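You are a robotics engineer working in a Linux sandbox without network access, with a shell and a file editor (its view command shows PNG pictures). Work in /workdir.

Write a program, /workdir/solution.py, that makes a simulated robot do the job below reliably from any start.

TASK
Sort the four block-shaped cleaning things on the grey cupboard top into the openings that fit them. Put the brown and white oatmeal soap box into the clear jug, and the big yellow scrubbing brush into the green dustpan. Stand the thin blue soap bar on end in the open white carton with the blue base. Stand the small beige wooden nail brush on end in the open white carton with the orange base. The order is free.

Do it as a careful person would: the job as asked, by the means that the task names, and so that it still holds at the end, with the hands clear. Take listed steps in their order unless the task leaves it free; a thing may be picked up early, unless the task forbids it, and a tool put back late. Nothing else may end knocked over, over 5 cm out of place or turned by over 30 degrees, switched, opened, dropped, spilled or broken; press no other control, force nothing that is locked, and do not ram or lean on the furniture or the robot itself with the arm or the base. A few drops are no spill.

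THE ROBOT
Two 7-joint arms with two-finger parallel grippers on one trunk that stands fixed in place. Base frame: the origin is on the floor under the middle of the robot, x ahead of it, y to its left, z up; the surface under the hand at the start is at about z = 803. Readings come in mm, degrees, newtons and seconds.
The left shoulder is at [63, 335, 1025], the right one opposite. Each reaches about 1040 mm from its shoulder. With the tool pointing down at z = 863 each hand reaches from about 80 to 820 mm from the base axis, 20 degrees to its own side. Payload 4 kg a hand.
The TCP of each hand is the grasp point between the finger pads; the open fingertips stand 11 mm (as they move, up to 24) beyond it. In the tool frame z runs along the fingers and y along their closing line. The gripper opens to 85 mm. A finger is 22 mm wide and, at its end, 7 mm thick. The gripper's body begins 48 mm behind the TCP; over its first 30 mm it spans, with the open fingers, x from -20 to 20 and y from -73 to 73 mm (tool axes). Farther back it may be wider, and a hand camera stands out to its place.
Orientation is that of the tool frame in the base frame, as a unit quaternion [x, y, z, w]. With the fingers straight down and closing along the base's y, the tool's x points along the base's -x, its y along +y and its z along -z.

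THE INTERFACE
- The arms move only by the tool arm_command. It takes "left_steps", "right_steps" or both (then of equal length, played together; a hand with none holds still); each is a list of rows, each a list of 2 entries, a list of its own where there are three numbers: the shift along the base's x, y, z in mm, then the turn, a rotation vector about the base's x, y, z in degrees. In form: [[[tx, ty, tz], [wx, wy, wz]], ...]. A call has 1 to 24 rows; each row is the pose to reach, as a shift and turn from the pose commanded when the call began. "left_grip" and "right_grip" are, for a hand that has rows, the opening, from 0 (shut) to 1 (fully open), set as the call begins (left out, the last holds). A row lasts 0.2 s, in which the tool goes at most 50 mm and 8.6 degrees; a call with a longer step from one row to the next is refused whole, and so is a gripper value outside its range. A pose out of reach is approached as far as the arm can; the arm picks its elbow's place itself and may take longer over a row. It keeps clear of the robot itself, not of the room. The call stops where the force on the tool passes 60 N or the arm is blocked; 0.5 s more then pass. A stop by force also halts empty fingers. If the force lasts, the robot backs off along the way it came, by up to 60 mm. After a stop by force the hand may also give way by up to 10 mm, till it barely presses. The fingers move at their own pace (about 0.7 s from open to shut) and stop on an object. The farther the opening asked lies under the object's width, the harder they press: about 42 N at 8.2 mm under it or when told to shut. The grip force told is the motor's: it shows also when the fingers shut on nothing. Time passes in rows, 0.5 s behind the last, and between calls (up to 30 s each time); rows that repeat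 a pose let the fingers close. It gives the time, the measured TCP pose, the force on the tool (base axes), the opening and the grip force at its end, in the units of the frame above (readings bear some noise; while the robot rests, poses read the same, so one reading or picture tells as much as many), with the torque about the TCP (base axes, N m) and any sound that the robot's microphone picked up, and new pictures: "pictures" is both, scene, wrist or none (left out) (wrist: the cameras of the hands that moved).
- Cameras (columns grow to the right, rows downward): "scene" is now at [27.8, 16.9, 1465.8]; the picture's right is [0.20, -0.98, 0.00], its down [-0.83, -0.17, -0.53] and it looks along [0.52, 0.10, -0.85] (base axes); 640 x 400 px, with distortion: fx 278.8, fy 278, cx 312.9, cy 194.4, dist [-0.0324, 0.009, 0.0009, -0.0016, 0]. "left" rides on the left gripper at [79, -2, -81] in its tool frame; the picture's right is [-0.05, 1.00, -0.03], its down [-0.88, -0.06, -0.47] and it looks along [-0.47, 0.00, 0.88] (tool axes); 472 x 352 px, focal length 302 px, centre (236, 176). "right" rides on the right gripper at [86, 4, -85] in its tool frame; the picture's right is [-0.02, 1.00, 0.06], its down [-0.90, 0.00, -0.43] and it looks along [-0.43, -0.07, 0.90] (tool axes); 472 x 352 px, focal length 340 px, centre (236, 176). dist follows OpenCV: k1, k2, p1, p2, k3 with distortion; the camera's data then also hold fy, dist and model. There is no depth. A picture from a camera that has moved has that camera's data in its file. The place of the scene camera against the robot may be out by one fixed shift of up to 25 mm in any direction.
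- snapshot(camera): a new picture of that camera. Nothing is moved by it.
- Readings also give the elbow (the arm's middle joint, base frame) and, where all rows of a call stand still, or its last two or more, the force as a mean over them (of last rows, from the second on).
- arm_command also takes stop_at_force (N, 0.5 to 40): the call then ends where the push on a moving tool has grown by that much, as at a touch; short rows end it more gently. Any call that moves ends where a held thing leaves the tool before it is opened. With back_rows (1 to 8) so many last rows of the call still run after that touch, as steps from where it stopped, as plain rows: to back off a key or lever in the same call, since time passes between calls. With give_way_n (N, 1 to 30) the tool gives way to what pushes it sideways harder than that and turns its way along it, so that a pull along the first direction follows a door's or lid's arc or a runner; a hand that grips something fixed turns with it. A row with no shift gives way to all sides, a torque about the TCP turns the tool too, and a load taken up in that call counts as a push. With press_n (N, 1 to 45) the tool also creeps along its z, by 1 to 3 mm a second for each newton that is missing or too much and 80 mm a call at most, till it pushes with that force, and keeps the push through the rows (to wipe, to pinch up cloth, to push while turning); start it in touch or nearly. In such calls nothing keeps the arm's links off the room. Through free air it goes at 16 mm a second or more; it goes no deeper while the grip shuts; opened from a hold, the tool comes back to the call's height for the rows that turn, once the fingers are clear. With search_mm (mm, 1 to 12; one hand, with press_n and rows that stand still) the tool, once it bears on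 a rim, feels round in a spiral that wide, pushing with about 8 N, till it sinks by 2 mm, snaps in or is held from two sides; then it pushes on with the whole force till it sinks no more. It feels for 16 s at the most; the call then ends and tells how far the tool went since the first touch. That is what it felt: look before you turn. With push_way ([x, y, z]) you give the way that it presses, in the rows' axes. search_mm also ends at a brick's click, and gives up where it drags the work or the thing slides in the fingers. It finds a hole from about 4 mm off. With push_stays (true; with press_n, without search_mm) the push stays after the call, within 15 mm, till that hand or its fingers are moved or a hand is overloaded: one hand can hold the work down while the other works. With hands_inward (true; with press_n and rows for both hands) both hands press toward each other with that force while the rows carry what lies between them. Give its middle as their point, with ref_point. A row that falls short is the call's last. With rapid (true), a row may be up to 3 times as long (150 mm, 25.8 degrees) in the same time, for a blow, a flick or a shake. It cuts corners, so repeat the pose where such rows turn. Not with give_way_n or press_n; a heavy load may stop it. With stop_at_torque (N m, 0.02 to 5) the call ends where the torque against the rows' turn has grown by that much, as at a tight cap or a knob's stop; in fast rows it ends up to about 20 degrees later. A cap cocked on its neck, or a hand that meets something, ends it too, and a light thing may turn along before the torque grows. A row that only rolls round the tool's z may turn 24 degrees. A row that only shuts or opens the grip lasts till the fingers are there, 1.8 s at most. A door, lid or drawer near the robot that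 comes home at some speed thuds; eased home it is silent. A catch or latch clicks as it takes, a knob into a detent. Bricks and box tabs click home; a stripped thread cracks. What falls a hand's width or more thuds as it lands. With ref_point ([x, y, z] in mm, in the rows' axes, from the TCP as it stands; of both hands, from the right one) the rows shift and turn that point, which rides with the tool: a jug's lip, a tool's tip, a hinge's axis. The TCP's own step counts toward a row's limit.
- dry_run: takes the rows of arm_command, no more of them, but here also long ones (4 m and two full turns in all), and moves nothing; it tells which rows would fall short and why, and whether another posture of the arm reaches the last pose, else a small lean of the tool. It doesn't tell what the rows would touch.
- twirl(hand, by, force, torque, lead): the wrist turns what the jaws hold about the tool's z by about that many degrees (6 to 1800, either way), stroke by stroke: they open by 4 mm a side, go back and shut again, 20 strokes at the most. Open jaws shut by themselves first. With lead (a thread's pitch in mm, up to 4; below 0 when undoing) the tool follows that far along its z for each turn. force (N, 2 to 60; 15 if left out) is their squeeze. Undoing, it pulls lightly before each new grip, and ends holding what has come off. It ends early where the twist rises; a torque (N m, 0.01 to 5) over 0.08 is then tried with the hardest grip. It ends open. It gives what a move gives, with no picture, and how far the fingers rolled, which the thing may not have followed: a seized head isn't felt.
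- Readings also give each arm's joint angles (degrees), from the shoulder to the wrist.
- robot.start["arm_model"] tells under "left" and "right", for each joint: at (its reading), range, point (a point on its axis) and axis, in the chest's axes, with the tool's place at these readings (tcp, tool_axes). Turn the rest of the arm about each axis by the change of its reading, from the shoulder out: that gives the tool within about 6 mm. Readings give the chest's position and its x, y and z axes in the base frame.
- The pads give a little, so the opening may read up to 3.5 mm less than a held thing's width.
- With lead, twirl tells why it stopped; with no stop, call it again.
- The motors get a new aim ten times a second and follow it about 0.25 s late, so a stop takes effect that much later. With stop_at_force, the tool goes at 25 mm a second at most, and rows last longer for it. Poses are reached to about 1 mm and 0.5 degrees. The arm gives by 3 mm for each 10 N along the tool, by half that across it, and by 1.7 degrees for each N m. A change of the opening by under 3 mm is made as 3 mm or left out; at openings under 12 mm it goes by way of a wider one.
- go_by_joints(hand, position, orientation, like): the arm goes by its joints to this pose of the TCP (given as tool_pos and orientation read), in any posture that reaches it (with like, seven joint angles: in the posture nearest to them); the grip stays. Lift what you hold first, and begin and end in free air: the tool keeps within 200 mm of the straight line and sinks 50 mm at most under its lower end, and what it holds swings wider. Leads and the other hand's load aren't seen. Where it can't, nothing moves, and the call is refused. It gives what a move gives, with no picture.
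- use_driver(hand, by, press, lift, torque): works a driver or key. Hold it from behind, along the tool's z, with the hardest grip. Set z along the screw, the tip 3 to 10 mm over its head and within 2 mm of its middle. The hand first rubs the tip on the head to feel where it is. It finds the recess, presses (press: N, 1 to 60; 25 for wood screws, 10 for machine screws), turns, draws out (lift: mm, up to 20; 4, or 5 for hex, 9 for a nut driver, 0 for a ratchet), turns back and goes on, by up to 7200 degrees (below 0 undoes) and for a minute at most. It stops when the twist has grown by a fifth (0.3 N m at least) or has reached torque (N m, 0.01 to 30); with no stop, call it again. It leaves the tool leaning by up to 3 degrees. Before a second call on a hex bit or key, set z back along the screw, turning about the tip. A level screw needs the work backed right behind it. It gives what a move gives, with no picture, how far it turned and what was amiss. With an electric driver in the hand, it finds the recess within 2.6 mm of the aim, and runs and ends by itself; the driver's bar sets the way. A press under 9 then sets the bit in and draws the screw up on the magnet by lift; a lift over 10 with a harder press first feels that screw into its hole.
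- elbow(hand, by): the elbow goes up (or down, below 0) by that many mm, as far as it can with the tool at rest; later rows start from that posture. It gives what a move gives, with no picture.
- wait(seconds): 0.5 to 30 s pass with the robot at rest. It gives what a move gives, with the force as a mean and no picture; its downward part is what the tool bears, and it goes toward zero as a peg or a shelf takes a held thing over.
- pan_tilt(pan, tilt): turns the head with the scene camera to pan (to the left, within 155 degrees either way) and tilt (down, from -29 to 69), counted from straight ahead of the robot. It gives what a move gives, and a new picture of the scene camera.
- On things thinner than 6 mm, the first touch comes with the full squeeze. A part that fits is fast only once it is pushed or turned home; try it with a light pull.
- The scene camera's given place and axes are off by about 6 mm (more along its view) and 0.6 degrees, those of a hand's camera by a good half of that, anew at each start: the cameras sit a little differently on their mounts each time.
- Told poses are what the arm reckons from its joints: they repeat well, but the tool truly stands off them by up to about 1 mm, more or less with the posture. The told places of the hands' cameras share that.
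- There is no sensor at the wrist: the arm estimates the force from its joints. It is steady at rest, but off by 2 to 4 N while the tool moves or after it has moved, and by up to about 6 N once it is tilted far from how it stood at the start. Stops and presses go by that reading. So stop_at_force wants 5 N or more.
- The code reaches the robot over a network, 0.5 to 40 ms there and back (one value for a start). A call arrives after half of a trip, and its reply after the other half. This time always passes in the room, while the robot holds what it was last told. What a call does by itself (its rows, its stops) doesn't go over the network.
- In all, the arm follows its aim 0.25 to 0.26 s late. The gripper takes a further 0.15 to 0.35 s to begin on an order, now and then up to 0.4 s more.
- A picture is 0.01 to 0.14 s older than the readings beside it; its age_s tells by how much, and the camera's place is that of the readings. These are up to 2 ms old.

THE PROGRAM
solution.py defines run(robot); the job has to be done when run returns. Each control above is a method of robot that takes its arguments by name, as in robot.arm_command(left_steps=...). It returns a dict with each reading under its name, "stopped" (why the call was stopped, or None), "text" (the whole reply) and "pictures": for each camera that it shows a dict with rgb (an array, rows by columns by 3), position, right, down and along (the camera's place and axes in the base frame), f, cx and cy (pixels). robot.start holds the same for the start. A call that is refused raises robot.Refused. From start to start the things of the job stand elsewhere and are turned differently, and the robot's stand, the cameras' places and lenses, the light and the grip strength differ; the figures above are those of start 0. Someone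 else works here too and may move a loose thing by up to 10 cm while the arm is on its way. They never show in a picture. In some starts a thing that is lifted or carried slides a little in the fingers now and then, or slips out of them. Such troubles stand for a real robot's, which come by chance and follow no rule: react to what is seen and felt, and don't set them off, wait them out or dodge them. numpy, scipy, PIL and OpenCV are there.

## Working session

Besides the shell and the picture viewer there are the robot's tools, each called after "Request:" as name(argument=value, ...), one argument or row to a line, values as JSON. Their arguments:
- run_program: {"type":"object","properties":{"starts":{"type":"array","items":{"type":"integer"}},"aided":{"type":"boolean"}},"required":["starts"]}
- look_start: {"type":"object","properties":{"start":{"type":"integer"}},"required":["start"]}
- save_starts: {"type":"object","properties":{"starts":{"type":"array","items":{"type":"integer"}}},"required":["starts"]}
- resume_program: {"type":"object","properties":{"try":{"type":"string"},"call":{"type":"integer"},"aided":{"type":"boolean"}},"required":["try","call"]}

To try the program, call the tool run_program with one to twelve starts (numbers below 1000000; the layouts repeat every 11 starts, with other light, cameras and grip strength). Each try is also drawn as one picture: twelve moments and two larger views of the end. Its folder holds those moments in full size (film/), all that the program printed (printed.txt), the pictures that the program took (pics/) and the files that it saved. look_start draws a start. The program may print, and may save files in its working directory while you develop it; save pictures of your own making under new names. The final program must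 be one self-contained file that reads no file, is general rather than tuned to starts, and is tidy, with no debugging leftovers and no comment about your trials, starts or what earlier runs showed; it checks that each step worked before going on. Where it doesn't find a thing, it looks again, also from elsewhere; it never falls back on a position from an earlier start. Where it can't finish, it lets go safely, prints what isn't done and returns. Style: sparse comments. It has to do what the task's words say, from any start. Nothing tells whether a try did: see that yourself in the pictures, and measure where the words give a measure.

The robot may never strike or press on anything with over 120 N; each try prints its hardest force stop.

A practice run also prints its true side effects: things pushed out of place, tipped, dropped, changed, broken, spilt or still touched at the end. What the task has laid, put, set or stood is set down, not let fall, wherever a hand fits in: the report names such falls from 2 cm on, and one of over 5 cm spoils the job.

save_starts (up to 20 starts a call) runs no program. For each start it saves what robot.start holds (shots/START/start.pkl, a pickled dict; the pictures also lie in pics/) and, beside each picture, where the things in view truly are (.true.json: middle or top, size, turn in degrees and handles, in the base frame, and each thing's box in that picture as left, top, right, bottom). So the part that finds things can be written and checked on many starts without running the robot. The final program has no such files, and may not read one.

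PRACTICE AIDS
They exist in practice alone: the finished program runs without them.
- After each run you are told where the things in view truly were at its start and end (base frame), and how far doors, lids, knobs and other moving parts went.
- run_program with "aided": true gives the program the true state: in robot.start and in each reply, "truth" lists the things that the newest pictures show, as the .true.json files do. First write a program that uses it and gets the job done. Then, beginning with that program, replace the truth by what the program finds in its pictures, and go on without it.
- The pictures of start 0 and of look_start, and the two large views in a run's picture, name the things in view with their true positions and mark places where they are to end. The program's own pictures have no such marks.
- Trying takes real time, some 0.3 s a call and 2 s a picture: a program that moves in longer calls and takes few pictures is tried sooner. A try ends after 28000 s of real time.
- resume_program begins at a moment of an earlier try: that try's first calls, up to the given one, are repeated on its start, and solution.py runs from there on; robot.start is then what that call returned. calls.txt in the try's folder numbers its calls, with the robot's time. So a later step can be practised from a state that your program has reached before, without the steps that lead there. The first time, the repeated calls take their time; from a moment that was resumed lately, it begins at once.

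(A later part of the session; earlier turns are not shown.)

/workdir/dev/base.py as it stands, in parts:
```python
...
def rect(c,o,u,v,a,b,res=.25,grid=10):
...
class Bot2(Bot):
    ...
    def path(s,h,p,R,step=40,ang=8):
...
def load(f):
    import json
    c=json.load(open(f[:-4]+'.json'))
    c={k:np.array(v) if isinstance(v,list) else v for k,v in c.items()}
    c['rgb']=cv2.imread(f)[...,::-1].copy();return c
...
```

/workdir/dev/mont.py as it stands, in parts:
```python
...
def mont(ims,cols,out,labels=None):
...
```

Request:
run_program(
  starts=[0,1,2,3,4,5,6,7,8,9,10,11],
  aided=true,
)

```text
start 0: the program ran to its end; ended at 66 s after 43 calls; force stops 0; side effects: none; picture: runs/006_start0/film.png
truly, at the start (base frame, mm): blue soap bar middle [548.0, -45.0, 808.0], turned -111.0 degrees; light bulb box middle [437.0, -209.0, 862.0], turned -10.0 degrees; nail brush middle [339.0, -255.0, 820.0], turned 125.0 degrees; light bulb box middle [319.0, 70.0, 862.0], turned 16.0 degrees; soap box middle [440.0, 108.0, 820.0], turned 172.0 degrees; measuring jug middle [569.0, 118.0, 876.0], turned 69.0 degrees; scrubbing brush middle [361.0, 220.0, 845.0], turned 175.0 degrees; dustpan middle [509.0, 374.0, 835.0], turned 173.0 degrees
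truly, at the end (base frame, mm): blue soap bar middle [548.0, -45.0, 808.0], turned -111.0 degrees; light bulb box middle [437.0, -209.0, 862.0], turned -10.0 degrees; nail brush middle [339.0, -255.0, 820.0], turned 125.0 degrees; light bulb box middle [319.0, 70.0, 862.0], turned 16.0 degrees; soap box middle [440.0, 108.0, 820.0], turned 172.0 degrees; measuring jug middle [569.0, 118.0, 876.0], turned 69.0 degrees; scrubbing brush middle [361.0, 220.0, 845.0], turned 175.0 degrees; dustpan middle [509.0, 374.0, 835.0], turned 173.0 degrees
12.2  right w 85.1 ff 0.0 F [0.0, -1.4, 1.4] p [386.4, -80.3, 1124.4] q [37, 9, -7, 83, 9, 82, 124] []
15.9  right w 85.1 ff 0.1 F [-0.9, 0.5, 0.9] p [502.5, -84.5, 1097.1] q [42, 34, 12, 52, 6, 102, 60] []
19.7  right w 85.1 ff 0.0 F [-0.6, -2.2, 0.9] p [448.2, -65.0, 1030.7] q [43, 11, 16, 102, -13, 51, 29] []
22.6  right w 85.1 ff 0.1 F [-0.5, -0.2, 0.9] p [376.4, -170.8, 1090.4] q [50, -7, 12, 108, 15, 63, -43] []
26.4  right w 85.1 ff 0.2 F [-2.3, -1.1, -0.4] p [467.5, -167.7, 1079.3] q [34, 18, 32, 83, -24, 84, -80] []
47.5  left w 85.1 ff 0.0 F [0.9, -1.9, 1.0] p [355.6, 116.9, 1115.3] q [33, 2, -10, 92, 9, 79, 126] []
52.0  left w 85.1 ff 0.1 F [0.0, -0.3, 0.7] p [481.8, 77.9, 1087.3] q [41, 32, 5, 57, 10, 100, 55] []
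55.0  left w 85.1 ff 0.1 F [0.5, -0.8, 0.4] p [450.3, 57.4, 1036.9] q [36, 11, 7, 100, -11, 51, 26] []
58.1  left w 85.1 ff 0.0 F [0.5, -2.9, 1.0] p [402.0, 171.3, 1097.0] q [42, -4, 8, 104, 13, 63, -38] []
62.0  left w 85.1 ff 0.0 F [0.9, -0.6, 0.8] p [491.3, 209.1, 1070.9] q [25, 20, 29, 81, -24, 85, -74] []

start 1: the program ran to its end; ended at 65 s after 43 calls; force stops 0; side effects: none; picture: runs/006_start1/film.png
truly, at the start (base frame, mm): blue soap bar middle [334.0, -57.0, 796.0], turned 30.0 degrees; light bulb box middle [339.0, -191.0, 850.0], turned -89.0 degrees; nail brush middle [528.0, -186.0, 808.0], turned 123.0 degrees; light bulb box middle [642.0, -205.0, 850.0], turned 13.0 degrees; soap box middle [506.0, -72.0, 808.0], turned 94.0 degrees; measuring jug middle [510.0, 51.0, 864.0], turned -171.0 degrees; scrubbing brush middle [358.0, 62.0, 833.0], turned 116.0 degrees; dustpan middle [505.0, 312.0, 823.0], turned 176.0 degrees
truly, at the end (base frame, mm): blue soap bar middle [334.0, -57.0, 796.0], turned 30.0 degrees; light bulb box middle [339.0, -191.0, 850.0], turned -89.0 degrees; nail brush middle [528.0, -186.0, 808.0], turned 123.0 degrees; light bulb box middle [642.0, -205.0, 850.0], turned 13.0 degrees; soap box middle [506.0, -72.0, 808.0], turned 94.0 degrees; measuring jug middle [510.0, 51.0, 864.0], turned -171.0 degrees; scrubbing brush middle [358.0, 62.0, 833.0], turned 116.0 degrees; dustpan middle [505.0, 312.0, 823.0], turned 176.0 degrees
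12.2  right w 85.2 ff 0.0 F [-1.2, 1.0, 0.5] p [342.6, -128.8, 1111.3] q [32, 0, -10, 95, 8, 79, 126] []
16.2  right w 85.2 ff 0.0 F [-2.8, -1.3, 1.2] p [449.4, -51.9, 1082.5] q [44, 31, 2, 60, 10, 99, 49] []
19.9  right w 85.2 ff 0.1 F [1.0, -2.1, 1.1] p [432.8, -15.0, 1036.7] q [41, 12, 4, 98, -7, 51, 17] []
22.9  right w 85.2 ff 0.2 F [0.6, 1.1, -1.2] p [409.6, -119.6, 1097.0] q [50, 2, 9, 99, 14, 64, -45] []
26.6  right w 85.2 ff 0.0 F [-0.9, -0.2, 1.2] p [523.3, -189.0, 1065.9] q [26, 25, 30, 75, -27, 86, -76] []
47.1  left w 85.2 ff 0.1 F [-1.1, 0.8, -1.2] p [404.9, 106.6, 1136.2] q [17, 10, -26, 81, 12, 84, 127] []
51.0  left w 85.2 ff 0.0 F [-0.8, 1.1, -1.5] p [498.4, 120.5, 1110.3] q [29, 31, -9, 56, 17, 103, 56] []
53.9  left w 85.2 ff 0.1 F [-1.1, -1.1, -0.7] p [436.0, 96.5, 1031.8] q [19, 8, -8, 105, -9, 50, 28] []
57.1  left w 85.2 ff 0.1 F [-0.2, 0.2, -1.8] p [355.8, 188.0, 1091.3] q [21, -10, -12, 110, 10, 63, -37] []
60.9  left w 85.2 ff 0.1 F [1.0, 1.1, -0.8] p [467.7, 171.8, 1092.9] q [11, 16, 1, 81, -15, 84, -89] []

start 2: the program ran to its end; ended at 65 s after 44 calls; force stops 0; side effects: none; picture: runs/006_start2/film.png
truly, at the start (base frame, mm): blue soap bar middle [613.0, -241.0, 808.0], turned -19.0 degrees; light bulb box middle [379.0, -30.0, 863.0], turned 97.0 degrees; nail brush middle [426.0, -271.0, 821.0], turned -50.0 degrees; light bulb box middle [337.0, -268.0, 863.0], turned 2.0 degrees; soap box middle [399.0, -150.0, 821.0], turned -77.0 degrees; measuring jug middle [570.0, -11.0, 876.0], turned 154.0 degrees; scrubbing brush middle [366.0, 141.0, 846.0], turned 175.0 degrees; dustpan middle [520.0, 278.0, 835.0], turned 168.0 degrees
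truly, at the end (base frame, mm): blue soap bar middle [613.0, -241.0, 808.0], turned -19.0 degrees; light bulb box middle [379.0, -30.0, 863.0], turned 97.0 degrees; nail brush middle [426.0, -271.0, 821.0], turned -50.0 degrees; light bulb box middle [337.0, -268.0, 863.0], turned 2.0 degrees; soap box middle [399.0, -150.0, 821.0], turned -77.0 degrees; measuring jug middle [570.0, -11.0, 876.0], turned 154.0 degrees; scrubbing brush middle [366.0, 141.0, 846.0], turned 175.0 degrees; dustpan middle [520.0, 278.0, 835.0], turned 168.0 degrees
13.9  right w 85.2 ff 0.1 F [-0.5, 0.0, 0.2] p [365.1, -78.6, 1121.2] q [18, 9, -34, 86, 14, 82, 118] []
17.7  right w 85.2 ff 0.2 F [0.3, 1.3, -0.4] p [499.2, -62.7, 1093.0] q [31, 37, -17, 49, 21, 106, 48] []
20.6  right w 85.2 ff 0.0 F [0.5, -1.1, 1.1] p [457.3, -49.8, 1038.2] q [18, 13, -16, 97, -2, 51, 18] []
23.7  right w 85.2 ff 0.0 F [-0.4, 1.8, 0.0] p [394.8, -168.5, 1098.6] q [22, -4, -12, 104, 11, 64, -37] []
27.5  right w 85.2 ff 0.0 F [0.9, -2.2, 1.5] p [474.2, -187.5, 1075.7] q [10, 17, 2, 83, -16, 81, -85] []
47.8  left w 85.2 ff 0.1 F [-2.6, 0.3, -1.9] p [391.4, 145.3, 1134.8] q [22, 4, -14, 87, 8, 82, 134] []
51.6  left w 85.2 ff 0.0 F [-2.9, 1.7, 0.2] p [461.6, 114.6, 1108.3] q [34, 26, -3, 63, 13, 100, 54] []
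54.5  left w 85.2 ff 0.0 F [0.7, 0.5, -1.0] p [415.5, 73.8, 1034.1] q [30, 6, -1, 106, -9, 49, 24] []
57.5  left w 85.2 ff 0.1 F [-1.7, -1.0, -2.8] p [361.2, 152.4, 1093.4] q [35, -6, -6, 107, 14, 64, -46] []
61.3  left w 85.2 ff 0.1 F [-0.9, 2.1, -1.3] p [504.8, 170.8, 1091.2] q [20, 21, 15, 74, -20, 86, -84] []

start 3: the program ran to its end; ended at 66 s after 43 calls; force stops 0; side effects: none; picture: runs/006_start3/film.png
truly, at the start (base frame, mm): blue soap bar middle [530.0, -299.0, 810.0], turned -111.0 degrees; light bulb box middle [576.0, -148.0, 865.0], turned 63.0 degrees; nail brush middle [439.0, -214.0, 823.0], turned -87.0 degrees; light bulb box middle [615.0, -64.0, 865.0], turned -37.0 degrees; soap box middle [356.0, 18.0, 823.0], turned 162.0 degrees; measuring jug middle [582.0, 93.0, 878.0], turned 109.0 degrees; scrubbing brush middle [381.0, 174.0, 848.0], turned -172.0 degrees; dustpan middle [516.0, 344.0, 838.0], turned -176.0 degrees
truly, at the end (base frame, mm): blue soap bar middle [530.0, -299.0, 810.0], turned -111.0 degrees; light bulb box middle [576.0, -148.0, 865.0], turned 63.0 degrees; nail brush middle [439.0, -214.0, 823.0], turned -87.0 degrees; light bulb box middle [615.0, -64.0, 865.0], turned -37.0 degrees; soap box middle [356.0, 18.0, 823.0], turned 162.0 degrees; measuring jug middle [582.0, 93.0, 878.0], turned 109.0 degrees; scrubbing brush middle [381.0, 174.0, 848.0], turned -172.0 degrees; dustpan middle [516.0, 344.0, 838.0], turned -176.0 degrees
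12.2  right w 85.2 ff 0.0 F [-0.2, -0.6, 0.3] p [354.6, -72.3, 1109.3] q [11, 10, -44, 88, 16, 81, 114] []
16.0  right w 85.2 ff 0.1 F [-0.6, 0.1, 0.4] p [503.5, -53.7, 1080.1] q [30, 39, -21, 48, 24, 105, 46] []
19.7  right w 85.2 ff 0.1 F [0.9, -0.8, 0.4] p [468.0, -43.6, 1033.5] q [14, 16, -21, 96, 0, 51, 16] []
22.6  right w 85.2 ff 0.0 F [0.9, 0.4, 0.1] p [409.4, -171.7, 1093.8] q [18, -2, -14, 103, 11, 62, -36] []
26.3  right w 85.2 ff 0.1 F [0.1, 0.0, -0.4] p [471.6, -196.1, 1063.5] q [8, 17, 0, 85, -15, 79, -84] []
47.3  left w 85.2 ff 0.1 F [0.0, -0.3, 0.4] p [384.2, 117.0, 1132.3] q [10, 7, -34, 86, 12, 83, 126] []
51.8  left w 85.2 ff 0.0 F [-0.5, 0.7, -0.6] p [487.5, 102.9, 1105.2] q [26, 32, -19, 56, 21, 103, 50] []
54.8  left w 85.2 ff 0.1 F [1.1, 0.3, 0.0] p [438.7, 79.5, 1037.9] q [13, 9, -18, 102, -5, 50, 22] []
57.7  left w 85.2 ff 0.1 F [0.4, -1.6, -0.2] p [372.5, 177.1, 1097.5] q [15, -7, -18, 106, 9, 64, -36] []
61.4  left w 85.2 ff 0.1 F [-0.2, -0.1, -0.1] p [481.6, 187.0, 1088.2] q [6, 18, -4, 79, -14, 84, -88] []

start 4: the program ran to its end; ended at 65 s after 43 calls; force stops 0; side effects: none; picture: runs/006_start4/film.png
truly, at the start (base frame, mm): blue soap bar middle [630.0, -335.0, 810.0], turned 34.0 degrees; light bulb box middle [497.0, -122.0, 864.0], turned -33.0 degrees; nail brush middle [353.0, -30.0, 822.0], turned -90.0 degrees; light bulb box middle [366.0, -267.0, 864.0], turned -89.0 degrees; soap box middle [458.0, -8.0, 822.0], turned 93.0 degrees; measuring jug middle [580.0, 50.0, 878.0], turned 82.0 degrees; scrubbing brush middle [394.0, 127.0, 847.0], turned -169.0 degrees; dustpan middle [536.0, 288.0, 837.0], turned -180.0 degrees
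truly, at the end (base frame, mm): blue soap bar middle [630.0, -335.0, 810.0], turned 34.0 degrees; light bulb box middle [497.0, -122.0, 864.0], turned -33.0 degrees; nail brush middle [353.0, -30.0, 822.0], turned -90.0 degrees; light bulb box middle [366.0, -267.0, 864.0], turned -89.0 degrees; soap box middle [458.0, -8.0, 822.0], turned 93.0 degrees; measuring jug middle [580.0, 50.0, 878.0], turned 82.0 degrees; scrubbing brush middle [394.0, 127.0, 847.0], turned -169.0 degrees; dustpan middle [536.0, 288.0, 837.0], turned -180.0 degrees
12.2  right w 85.2 ff 0.1 F [-0.4, 1.5, -0.8] p [344.1, -117.0, 1112.8] q [32, 1, -12, 94, 9, 79, 125] []
16.1  right w 85.2 ff 0.1 F [0.7, 0.3, 0.0] p [461.1, -51.3, 1083.8] q [43, 32, 3, 58, 10, 100, 50] []
19.9  right w 85.2 ff 0.1 F [-0.7, -0.8, 0.2] p [440.9, -21.3, 1037.7] q [40, 12, 5, 97, -8, 51, 19] []
22.9  right w 85.2 ff 0.0 F [-0.7, 0.2, -1.2] p [409.8, -131.6, 1097.9] q [48, 0, 9, 100, 14, 64, -43] []
26.7  right w 85.2 ff 0.0 F [-0.1, 0.2, -0.9] p [512.2, -192.6, 1067.1] q [26, 23, 29, 77, -26, 86, -75] []
47.5  left w 85.2 ff 0.0 F [0.4, -0.8, -0.5] p [344.5, 129.6, 1108.3] q [29, 0, -14, 96, 8, 78, 126] []
51.3  left w 85.2 ff 0.1 F [0.0, -1.1, -0.3] p [467.8, 70.5, 1079.0] q [39, 31, -2, 60, 12, 98, 51] []
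54.4  left w 85.2 ff 0.1 F [-0.6, 1.1, -0.1] p [449.0, 43.8, 1034.5] q [33, 12, 0, 99, -8, 50, 22] []
57.5  left w 85.2 ff 0.1 F [1.0, -2.3, -1.3] p [412.8, 159.0, 1094.7] q [39, -1, 4, 102, 13, 63, -39] []
61.2  left w 85.2 ff 0.0 F [-0.5, -3.5, 0.7] p [505.6, 214.5, 1062.6] q [21, 22, 26, 80, -24, 84, -74] []

start 5: the program ran to its end; ended at 62 s after 43 calls; force stops 0; side effects: none; picture: runs/006_start5/film.png
truly, at the start (base frame, mm): blue soap bar middle [413.0, -257.0, 805.0], turned -128.0 degrees; light bulb box middle [486.0, -173.0, 860.0], turned -158.0 degrees; nail brush middle [350.0, 14.0, 818.0], turned 70.0 degrees; light bulb box middle [621.0, -215.0, 860.0], turned 6.0 degrees; soap box middle [451.0, -9.0, 818.0], turned 37.0 degrees; measuring jug middle [577.0, 64.0, 873.0], turned 90.0 degrees; scrubbing brush middle [354.0, 108.0, 843.0], turned -169.0 degrees; dustpan middle [476.0, 289.0, 832.0], turned -176.0 degrees
truly, at the end (base frame, mm): blue soap bar middle [413.0, -257.0, 805.0], turned -128.0 degrees; light bulb box middle [486.0, -173.0, 860.0], turned -158.0 degrees; nail brush middle [350.0, 14.0, 818.0], turned 70.0 degrees; light bulb box middle [621.0, -215.0, 860.0], turned 6.0 degrees; soap box middle [451.0, -9.0, 818.0], turned 37.0 degrees; measuring jug middle [577.0, 64.0, 873.0], turned 90.0 degrees; scrubbing brush middle [354.0, 108.0, 843.0], turned -169.0 degrees; dustpan middle [476.0, 289.0, 832.0], turned -176.0 degrees
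11.4  right w 85.3 ff 0.1 F [-1.4, 1.6, 0.4] p [392.8, -114.0, 1130.0] q [35, 6, -4, 85, 8, 82, 130] []
15.2  right w 85.3 ff 0.1 F [-1.6, 1.4, 1.0] p [471.2, -94.5, 1103.6] q [43, 29, 12, 59, 7, 100, 58] []
18.1  right w 85.3 ff 0.0 F [-0.8, 1.7, 0.3] p [423.1, -57.3, 1029.3] q [44, 8, 13, 105, -11, 48, 24] []
21.1  right w 85.3 ff 0.1 F [-1.1, 1.4, 0.9] p [364.1, -141.8, 1089.1] q [52, -5, 8, 106, 16, 65, -49] []
24.9  right w 85.3 ff 0.0 F [-1.4, 2.4, 0.3] p [494.6, -153.0, 1086.2] q [33, 22, 31, 77, -26, 87, -81] []
45.0  left w 85.3 ff 0.0 F [0.0, 0.6, 0.4] p [414.8, 100.6, 1140.7] q [31, 10, -9, 79, 9, 85, 130] []
48.8  left w 85.3 ff 0.0 F [0.2, 0.3, 0.5] p [505.9, 128.4, 1115.5] q [37, 30, 9, 55, 9, 102, 63] []
51.8  left w 85.3 ff 0.0 F [2.7, 1.5, -0.4] p [435.2, 107.0, 1031.6] q [34, 6, 10, 106, -13, 50, 33] []
54.8  left w 85.3 ff 0.1 F [1.9, 0.6, -1.1] p [347.2, 194.9, 1091.0] q [39, -12, 2, 112, 14, 64, -41] []
58.5  left w 85.3 ff 0.1 F [0.6, 2.0, -0.5] p [459.8, 165.0, 1098.0] q [24, 15, 17, 82, -20, 85, -85] []

start 6: the program ran to its end; ended at 63 s after 43 calls; force stops 0; side effects: none; picture: runs/006_start6/film.png
truly, at the start (base frame, mm): blue soap bar middle [541.0, -139.0, 803.0], turned -61.0 degrees; light bulb box middle [660.0, -155.0, 857.0], turned 57.0 degrees; nail brush middle [399.0, -242.0, 815.0], turned -112.0 degrees; light bulb box middle [398.0, -68.0, 857.0], turned -5.0 degrees; soap box middle [450.0, 60.0, 815.0], turned 66.0 degrees; measuring jug middle [607.0, -3.0, 871.0], turned 7.0 degrees; scrubbing brush middle [402.0, 155.0, 840.0], turned -170.0 degrees; dustpan middle [518.0, 311.0, 830.0], turned 176.0 degrees
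truly, at the end (base frame, mm): blue soap bar middle [541.0, -139.0, 803.0], turned -61.0 degrees; light bulb box middle [660.0, -155.0, 857.0], turned 57.0 degrees; nail brush middle [399.0, -242.0, 815.0], turned -112.0 degrees; light bulb box middle [398.0, -68.0, 857.0], turned -5.0 degrees; soap box middle [450.0, 60.0, 815.0], turned 66.0 degrees; measuring jug middle [607.0, -3.0, 871.0], turned 7.0 degrees; scrubbing brush middle [402.0, 155.0, 840.0], turned -170.0 degrees; dustpan middle [518.0, 311.0, 830.0], turned 176.0 degrees
11.4  right w 85.0 ff 0.1 F [0.7, 0.0, 1.1] p [398.7, -134.1, 1138.7] q [0, 8, -41, 84, 13, 84, 128] []
15.2  right w 85.0 ff 0.0 F [-0.8, 0.8, -1.4] p [453.0, -102.5, 1112.8] q [25, 28, -24, 62, 22, 103, 46] []
18.1  right w 85.0 ff 0.0 F [1.6, 0.1, 1.3] p [405.7, -55.9, 1032.6] q [15, 8, -22, 105, -2, 48, 15] []
21.1  right w 85.0 ff 0.0 F [2.4, 0.7, -1.8] p [352.5, -124.7, 1092.3] q [21, -4, -24, 105, 14, 65, -49] []
24.8  right w 85.0 ff 0.0 F [0.3, 1.3, 1.5] p [510.1, -142.4, 1094.8] q [9, 23, -6, 71, -12, 85, -94] []
45.3  left w 85.0 ff 0.1 F [0.4, 0.4, 0.5] p [404.4, 137.8, 1143.3] q [-8, 10, -52, 82, 16, 85, 127] []
49.1  left w 85.0 ff 0.0 F [-0.6, 0.1, 1.3] p [469.7, 124.8, 1117.6] q [19, 29, -30, 60, 25, 104, 47] []
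52.0  left w 85.0 ff 0.1 F [2.6, 1.6, 1.5] p [413.0, 86.5, 1035.3] q [3, 7, -29, 106, -4, 50, 21] []
55.0  left w 85.0 ff 0.1 F [0.7, 0.1, 0.9] p [348.3, 159.8, 1094.3] q [4, -9, -32, 108, 8, 64, -38] []
58.7  left w 85.0 ff 0.1 F [-0.6, 0.5, 0.1] p [495.4, 162.9, 1099.5] q [-2, 21, -20, 74, -8, 84, -96] []

start 7: the program ran to its end; ended at 62 s after 43 calls; force stops 0; side effects: none; picture: runs/006_start7/film.png
truly, at the start (base frame, mm): blue soap bar middle [350.0, -143.0, 808.0], turned 166.0 degrees; light bulb box middle [427.0, -320.0, 863.0], turned -76.0 degrees; nail brush middle [282.0, -237.0, 821.0], turned -84.0 degrees; light bulb box middle [564.0, -197.0, 863.0], turned 177.0 degrees; soap box middle [425.0, -48.0, 821.0], turned 59.0 degrees; measuring jug middle [554.0, 27.0, 876.0], turned 72.0 degrees; scrubbing brush middle [311.0, 4.0, 846.0], turned 89.0 degrees; dustpan middle [450.0, 246.0, 836.0], turned 172.0 degrees
truly, at the end (base frame, mm): blue soap bar middle [350.0, -143.0, 808.0], turned 166.0 degrees; light bulb box middle [427.0, -320.0, 863.0], turned -76.0 degrees; nail brush middle [282.0, -237.0, 821.0], turned -84.0 degrees; light bulb box middle [564.0, -197.0, 863.0], turned 177.0 degrees; soap box middle [425.0, -48.0, 821.0], turned 59.0 degrees; measuring jug middle [554.0, 27.0, 876.0], turned 72.0 degrees; scrubbing brush middle [311.0, 4.0, 846.0], turned 89.0 degrees; dustpan middle [450.0, 246.0, 836.0], turned 172.0 degrees
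11.6  right w 85.1 ff 0.1 F [-0.4, -1.2, -0.3] p [406.6, -96.8, 1141.3] q [-90, -24, -97, 79, -20, 88, 159] []
15.3  right w 85.1 ff 0.0 F [-1.7, 0.2, -0.1] p [489.6, -103.4, 1115.8] q [-118, -49, -91, 53, -39, 113, 94] []
18.2  right w 85.1 ff 0.1 F [0.4, -0.1, -0.8] p [428.3, -74.8, 1035.2] q [-94, -44, -74, 103, -61, 86, 74] []
21.1  right w 85.1 ff 0.2 F [0.6, -0.3, -1.8] p [351.0, -158.7, 1094.5] q [-85, -56, -42, 107, -51, 100, 36] []
24.9  right w 85.1 ff 0.1 F [-1.0, 1.3, 0.4] p [476.2, -147.6, 1097.8] q [-125, -38, -94, 76, -52, 107, -59] []
short right [ 430. -100. 1250.] [ 421.9 -101.8 1194.5] [56.1  8.4] [-101.1, -58.9, -39.1, 75.1, -61.7, 117.6, -175.2] None
44.6  left w 85.1 ff 0.1 F [0.5, -0.5, -0.1] p [390.0, 137.5, 1128.5] q [33, 4, -3, 88, 7, 81, 133] []
48.5  left w 85.1 ff 0.0 F [-0.7, -1.2, 0.9] p [467.9, 112.2, 1102.5] q [42, 27, 12, 63, 8, 98, 59] []
51.4  left w 85.1 ff 0.1 F [1.2, 0.3, 0.3] p [421.1, 73.9, 1029.5] q [42, 7, 13, 106, -11, 49, 27] []
54.3  left w 85.1 ff 0.2 F [0.9, -2.0, -0.7] p [366.3, 158.4, 1090.1] q [48, -6, 7, 108, 15, 64, -46] []
58.0  left w 85.1 ff 0.1 F [-0.2, 0.6, -0.7] p [498.4, 173.9, 1085.0] q [29, 21, 29, 77, -25, 87, -79] []

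start 8: the program ran to its end; ended at 63 s after 43 calls; force stops 0; side effects: none; picture: runs/006_start8/film.png
truly, at the start (base frame, mm): blue soap bar middle [408.0, -201.0, 801.0], turned -151.0 degrees; light bulb box middle [638.0, -149.0, 855.0], turned 55.0 degrees; nail brush middle [673.0, -56.0, 813.0], turned 123.0 degrees; light bulb box middle [509.0, -21.0, 855.0], turned -66.0 degrees; soap box middle [381.0, -28.0, 813.0], turned -31.0 degrees; measuring jug middle [573.0, 137.0, 869.0], turned 26.0 degrees; scrubbing brush middle [383.0, 236.0, 838.0], turned 179.0 degrees; dustpan middle [492.0, 417.0, 828.0], turned -168.0 degrees
truly, at the end (base frame, mm): blue soap bar middle [408.0, -201.0, 801.0], turned -151.0 degrees; light bulb box middle [638.0, -149.0, 855.0], turned 55.0 degrees; nail brush middle [673.0, -56.0, 813.0], turned 123.0 degrees; light bulb box middle [509.0, -21.0, 855.0], turned -66.0 degrees; soap box middle [381.0, -28.0, 813.0], turned -31.0 degrees; measuring jug middle [573.0, 137.0, 869.0], turned 26.0 degrees; scrubbing brush middle [383.0, 236.0, 838.0], turned 179.0 degrees; dustpan middle [492.0, 417.0, 828.0], turned -168.0 degrees
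11.5  right w 85.0 ff 0.1 F [0.3, -1.2, 0.7] p [377.5, -131.3, 1127.8] q [12, 4, -28, 88, 10, 82, 129] []
15.3  right w 85.0 ff 0.1 F [1.5, 0.4, 0.2] p [452.0, -82.5, 1100.8] q [31, 29, -17, 61, 19, 102, 46] []
18.2  right w 85.0 ff 0.0 F [1.7, -0.2, 0.1] p [417.6, -40.2, 1034.3] q [23, 10, -15, 102, -2, 49, 14] []
21.2  right w 85.0 ff 0.1 F [-0.1, 0.1, -0.7] p [374.6, -123.3, 1094.0] q [30, -2, -14, 103, 14, 65, -48] []
24.9  right w 85.0 ff 0.0 F [1.0, 0.0, 0.3] p [514.5, -160.7, 1084.1] q [14, 23, 4, 72, -17, 85, -88] []
45.2  left w 85.0 ff 0.0 F [0.9, 1.5, -1.3] p [402.8, 111.5, 1136.9] q [35, 8, -3, 82, 8, 83, 131] []
49.0  left w 85.0 ff 0.1 F [-0.8, 0.3, -0.4] p [494.1, 119.6, 1110.9] q [41, 30, 14, 57, 6, 101, 63] []
51.9  left w 85.0 ff 0.1 F [1.4, -0.3, 0.3] p [432.9, 94.9, 1033.0] q [41, 7, 16, 105, -13, 51, 32] []
55.0  left w 85.0 ff 0.1 F [1.8, -0.5, -0.5] p [355.9, 183.5, 1092.0] q [48, -10, 8, 110, 16, 65, -44] []
59.0  left w 85.0 ff 0.1 F [0.9, -0.6, -0.2] p [472.4, 171.0, 1094.0] q [31, 17, 29, 81, -23, 86, -81] []

start 9: the program ran to its end; ended at 65 s after 43 calls; force stops 0; side effects: none; picture: runs/006_start9/film.png
truly, at the start (base frame, mm): blue soap bar middle [374.0, -271.0, 809.0], turned 58.0 degrees; light bulb box middle [637.0, -327.0, 864.0], turned 121.0 degrees; nail brush middle [512.0, -229.0, 822.0], turned 121.0 degrees; light bulb box middle [631.0, -230.0, 864.0], turned 103.0 degrees; soap box middle [428.0, -91.0, 822.0], turned -138.0 degrees; measuring jug middle [626.0, -52.0, 877.0], turned 108.0 degrees; scrubbing brush middle [413.0, 51.0, 847.0], turned 178.0 degrees; dustpan middle [468.0, 284.0, 836.0], turned 17.0 degrees
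truly, at the end (base frame, mm): blue soap bar middle [374.0, -271.0, 809.0], turned 58.0 degrees; light bulb box middle [637.0, -327.0, 864.0], turned 121.0 degrees; nail brush middle [512.0, -229.0, 822.0], turned 121.0 degrees; light bulb box middle [631.0, -230.0, 864.0], turned 103.0 degrees; soap box middle [428.0, -91.0, 822.0], turned -138.0 degrees; measuring jug middle [626.0, -52.0, 877.0], turned 108.0 degrees; scrubbing brush middle [413.0, 51.0, 847.0], turned 178.0 degrees; dustpan middle [468.0, 284.0, 836.0], turned 17.0 degrees
12.1  right w 85.1 ff 0.0 F [0.1, -0.8, 2.7] p [347.7, -119.4, 1110.1] q [36, 1, -7, 94, 8, 78, 126] []
16.6  right w 85.1 ff 0.1 F [0.9, 1.0, 2.8] p [459.7, -54.8, 1081.5] q [45, 32, 7, 59, 8, 99, 52] []
19.6  right w 85.1 ff 0.1 F [-0.7, -1.4, 1.1] p [440.1, -22.8, 1034.0] q [44, 12, 10, 98, -10, 50, 20] []
22.5  right w 85.1 ff 0.0 F [-2.4, 0.7, 2.1] p [407.4, -130.4, 1093.6] q [53, 0, 14, 101, 14, 64, -44] []
26.3  right w 85.1 ff 0.1 F [-0.3, 0.9, -1.1] p [512.0, -187.2, 1065.4] q [29, 24, 34, 78, -28, 86, -74] []
46.6  left w 85.1 ff 0.1 F [-2.9, 0.5, 1.5] p [371.8, 142.4, 1127.3] q [30, 2, -8, 91, 8, 81, 132] []
50.5  left w 85.1 ff 0.1 F [-1.8, 0.5, 1.7] p [460.0, 96.3, 1099.4] q [41, 27, 6, 63, 10, 99, 55] []
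53.4  left w 85.1 ff 0.0 F [-0.3, 1.1, 1.2] p [425.0, 59.5, 1037.2] q [39, 8, 8, 103, -10, 50, 24] []
56.4  left w 85.1 ff 0.0 F [-1.4, 1.0, 0.9] p [380.8, 151.0, 1096.5] q [45, -4, 5, 105, 14, 65, -44] []
60.3  left w 85.1 ff 0.0 F [-2.0, 0.6, 1.0] p [508.1, 188.1, 1083.0] q [25, 22, 28, 76, -25, 88, -77] []

start 10: the program ran to its end; ended at 63 s after 43 calls; force stops 0; side effects: none; picture: runs/006_start10/film.png
truly, at the start (base frame, mm): blue soap bar middle [498.0, -265.0, 798.0], turned 4.0 degrees; light bulb box middle [506.0, -174.0, 852.0], turned 80.0 degrees; nail brush middle [500.0, -80.0, 810.0], turned 152.0 degrees; light bulb box middle [378.0, -169.0, 852.0], turned -88.0 degrees; soap box middle [456.0, 52.0, 810.0], turned 11.0 degrees; measuring jug middle [650.0, 59.0, 866.0], turned 74.0 degrees; scrubbing brush middle [423.0, 132.0, 835.0], turned -172.0 degrees; dustpan middle [562.0, 279.0, 825.0], turned 166.0 degrees
truly, at the end (base frame, mm): blue soap bar middle [498.0, -265.0, 798.0], turned 4.0 degrees; light bulb box middle [506.0, -174.0, 852.0], turned 80.0 degrees; nail brush middle [500.0, -80.0, 810.0], turned 152.0 degrees; light bulb box middle [378.0, -169.0, 852.0], turned -88.0 degrees; soap box middle [456.0, 52.0, 810.0], turned 11.0 degrees; measuring jug middle [650.0, 59.0, 866.0], turned 74.0 degrees; scrubbing brush middle [423.0, 132.0, 835.0], turned -172.0 degrees; dustpan middle [562.0, 279.0, 825.0], turned 166.0 degrees
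11.4  right w 85.2 ff 0.0 F [3.0, 1.0, 0.7] p [375.8, -109.2, 1127.9] q [32, 5, -10, 87, 9, 82, 127] []
15.2  right w 85.2 ff 0.1 F [2.9, 1.6, 2.7] p [472.2, -78.3, 1100.4] q [41, 31, 5, 57, 10, 101, 55] []
18.2  right w 85.2 ff 0.1 F [2.8, 0.4, 0.7] p [430.8, -48.3, 1036.2] q [39, 9, 7, 102, -9, 50, 22] []
21.2  right w 85.2 ff 0.1 F [3.1, 0.9, 0.2] p [378.3, -143.5, 1096.0] q [47, -4, 5, 104, 15, 65, -46] []
24.9  right w 85.2 ff 0.0 F [1.9, 1.2, 0.7] p [496.0, -168.4, 1083.7] q [28, 21, 26, 78, -24, 86, -80] []
45.4  left w 85.2 ff 0.1 F [-0.9, 0.2, -0.3] p [401.4, 97.0, 1132.5] q [26, 9, -17, 82, 11, 83, 127] []
49.1  left w 85.2 ff 0.1 F [-2.7, -1.9, 0.1] p [507.1, 116.0, 1106.1] q [33, 32, 0, 54, 13, 102, 58] []
52.1  left w 85.2 ff 0.1 F [-1.7, 0.8, 0.4] p [443.1, 97.1, 1030.9] q [26, 8, 1, 104, -11, 50, 30] []
55.0  left w 85.2 ff 0.2 F [0.2, -2.5, 0.6] p [361.5, 195.8, 1090.4] q [32, -10, -2, 110, 12, 63, -38] []
58.8  left w 85.2 ff 0.0 F [-0.6, 0.4, 0.4] p [461.2, 176.7, 1088.8] q [19, 15, 12, 83, -18, 84, -85] []

start 11: the program ran to its end; ended at 64 s after 43 calls; force stops 0; side effects: none; picture: runs/006_start11/film.png
truly, at the start (base frame, mm): blue soap bar middle [548.0, -45.0, 808.0], turned -111.0 degrees; light bulb box middle [437.0, -209.0, 862.0], turned -10.0 degrees; nail brush middle [339.0, -255.0, 820.0], turned 125.0 degrees; light bulb box middle [319.0, 70.0, 862.0], turned 16.0 degrees; soap box middle [440.0, 108.0, 820.0], turned 172.0 degrees; measuring jug middle [569.0, 118.0, 876.0], turned 69.0 degrees; scrubbing brush middle [361.0, 220.0, 845.0], turned 175.0 degrees; dustpan middle [509.0, 374.0, 835.0], turned 173.0 degrees
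truly, at the end (base frame, mm): blue soap bar middle [548.0, -45.0, 808.0], turned -111.0 degrees; light bulb box middle [437.0, -209.0, 862.0], turned -10.0 degrees; nail brush middle [339.0, -255.0, 820.0], turned 125.0 degrees; light bulb box middle [319.0, 70.0, 862.0], turned 16.0 degrees; soap box middle [440.0, 108.0, 820.0], turned 172.0 degrees; measuring jug middle [569.0, 118.0, 876.0], turned 69.0 degrees; scrubbing brush middle [361.0, 220.0, 845.0], turned 175.0 degrees; dustpan middle [509.0, 374.0, 835.0], turned 173.0 degrees
11.6  right w 85.3 ff 0.1 F [0.4, -0.3, -0.4] p [397.3, -139.9, 1135.1] q [29, 5, -6, 86, 8, 82, 134] []
15.4  right w 85.3 ff 0.1 F [0.4, -0.2, -0.4] p [448.0, -102.0, 1109.3] q [42, 25, 7, 64, 9, 99, 55] []
18.3  right w 85.3 ff 0.0 F [-0.7, -0.1, -0.4] p [404.4, -51.0, 1030.3] q [43, 7, 8, 106, -8, 49, 19] []
21.2  right w 85.3 ff 0.1 F [-0.3, 0.5, -0.2] p [354.9, -119.2, 1090.0] q [51, -3, 3, 105, 16, 66, -53] []
24.9  right w 85.3 ff 0.0 F [1.5, -0.5, -0.4] p [515.4, -141.5, 1091.6] q [28, 24, 26, 71, -25, 89, -84] []
46.0  left w 85.3 ff 0.1 F [-0.6, 0.4, -2.2] p [383.9, 101.8, 1121.4] q [-2, 12, -54, 86, 18, 83, 118] []
49.8  left w 85.3 ff 0.1 F [-0.2, 0.8, -1.3] p [500.9, 102.2, 1094.4] q [22, 35, -29, 55, 27, 104, 47] []
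52.9  left w 85.3 ff 0.0 F [-1.2, 0.4, -0.9] p [450.5, 83.8, 1029.2] q [3, 12, -29, 102, -1, 49, 20] []
56.5  left w 85.3 ff 0.2 F [-1.4, 0.2, -1.7] p [379.5, 189.6, 1089.5] q [3, -7, -26, 108, 8, 61, -32] []
60.2  left w 85.3 ff 0.1 F [-2.5, 0.8, 0.5] p [470.0, 188.9, 1077.6] q [-2, 17, -14, 83, -11, 80, -90] []
```

```bash
cd /workdir; cat > t4.py <<'E'
import sys;sys.path.insert(0,'dev')
from base import *;from mont import mont
ims=[]
for s in range(12):
    S=pickle.load(open(f'runs/006_start{s}/shots.pkl','rb'))
    z=S[0]['truth'][0]['foot_top_z'][0]
    im=rect(S[0],[500,50,z],np.array([0,-1,0]),np.array([-1,0,0]),520,320,2.2,0)
    for t in S[0]['truth']:
        cv2.circle(im,(int((520-(t['centre'][1]-50))/2.2),int((320-(t['centre'][0]-500))/2.2)),2,(255,0,0),-1)
    ims.append(im)
mont(ims,4,'v/m.png',range(12))
E
python t4.py
```

```text
(no output)
```

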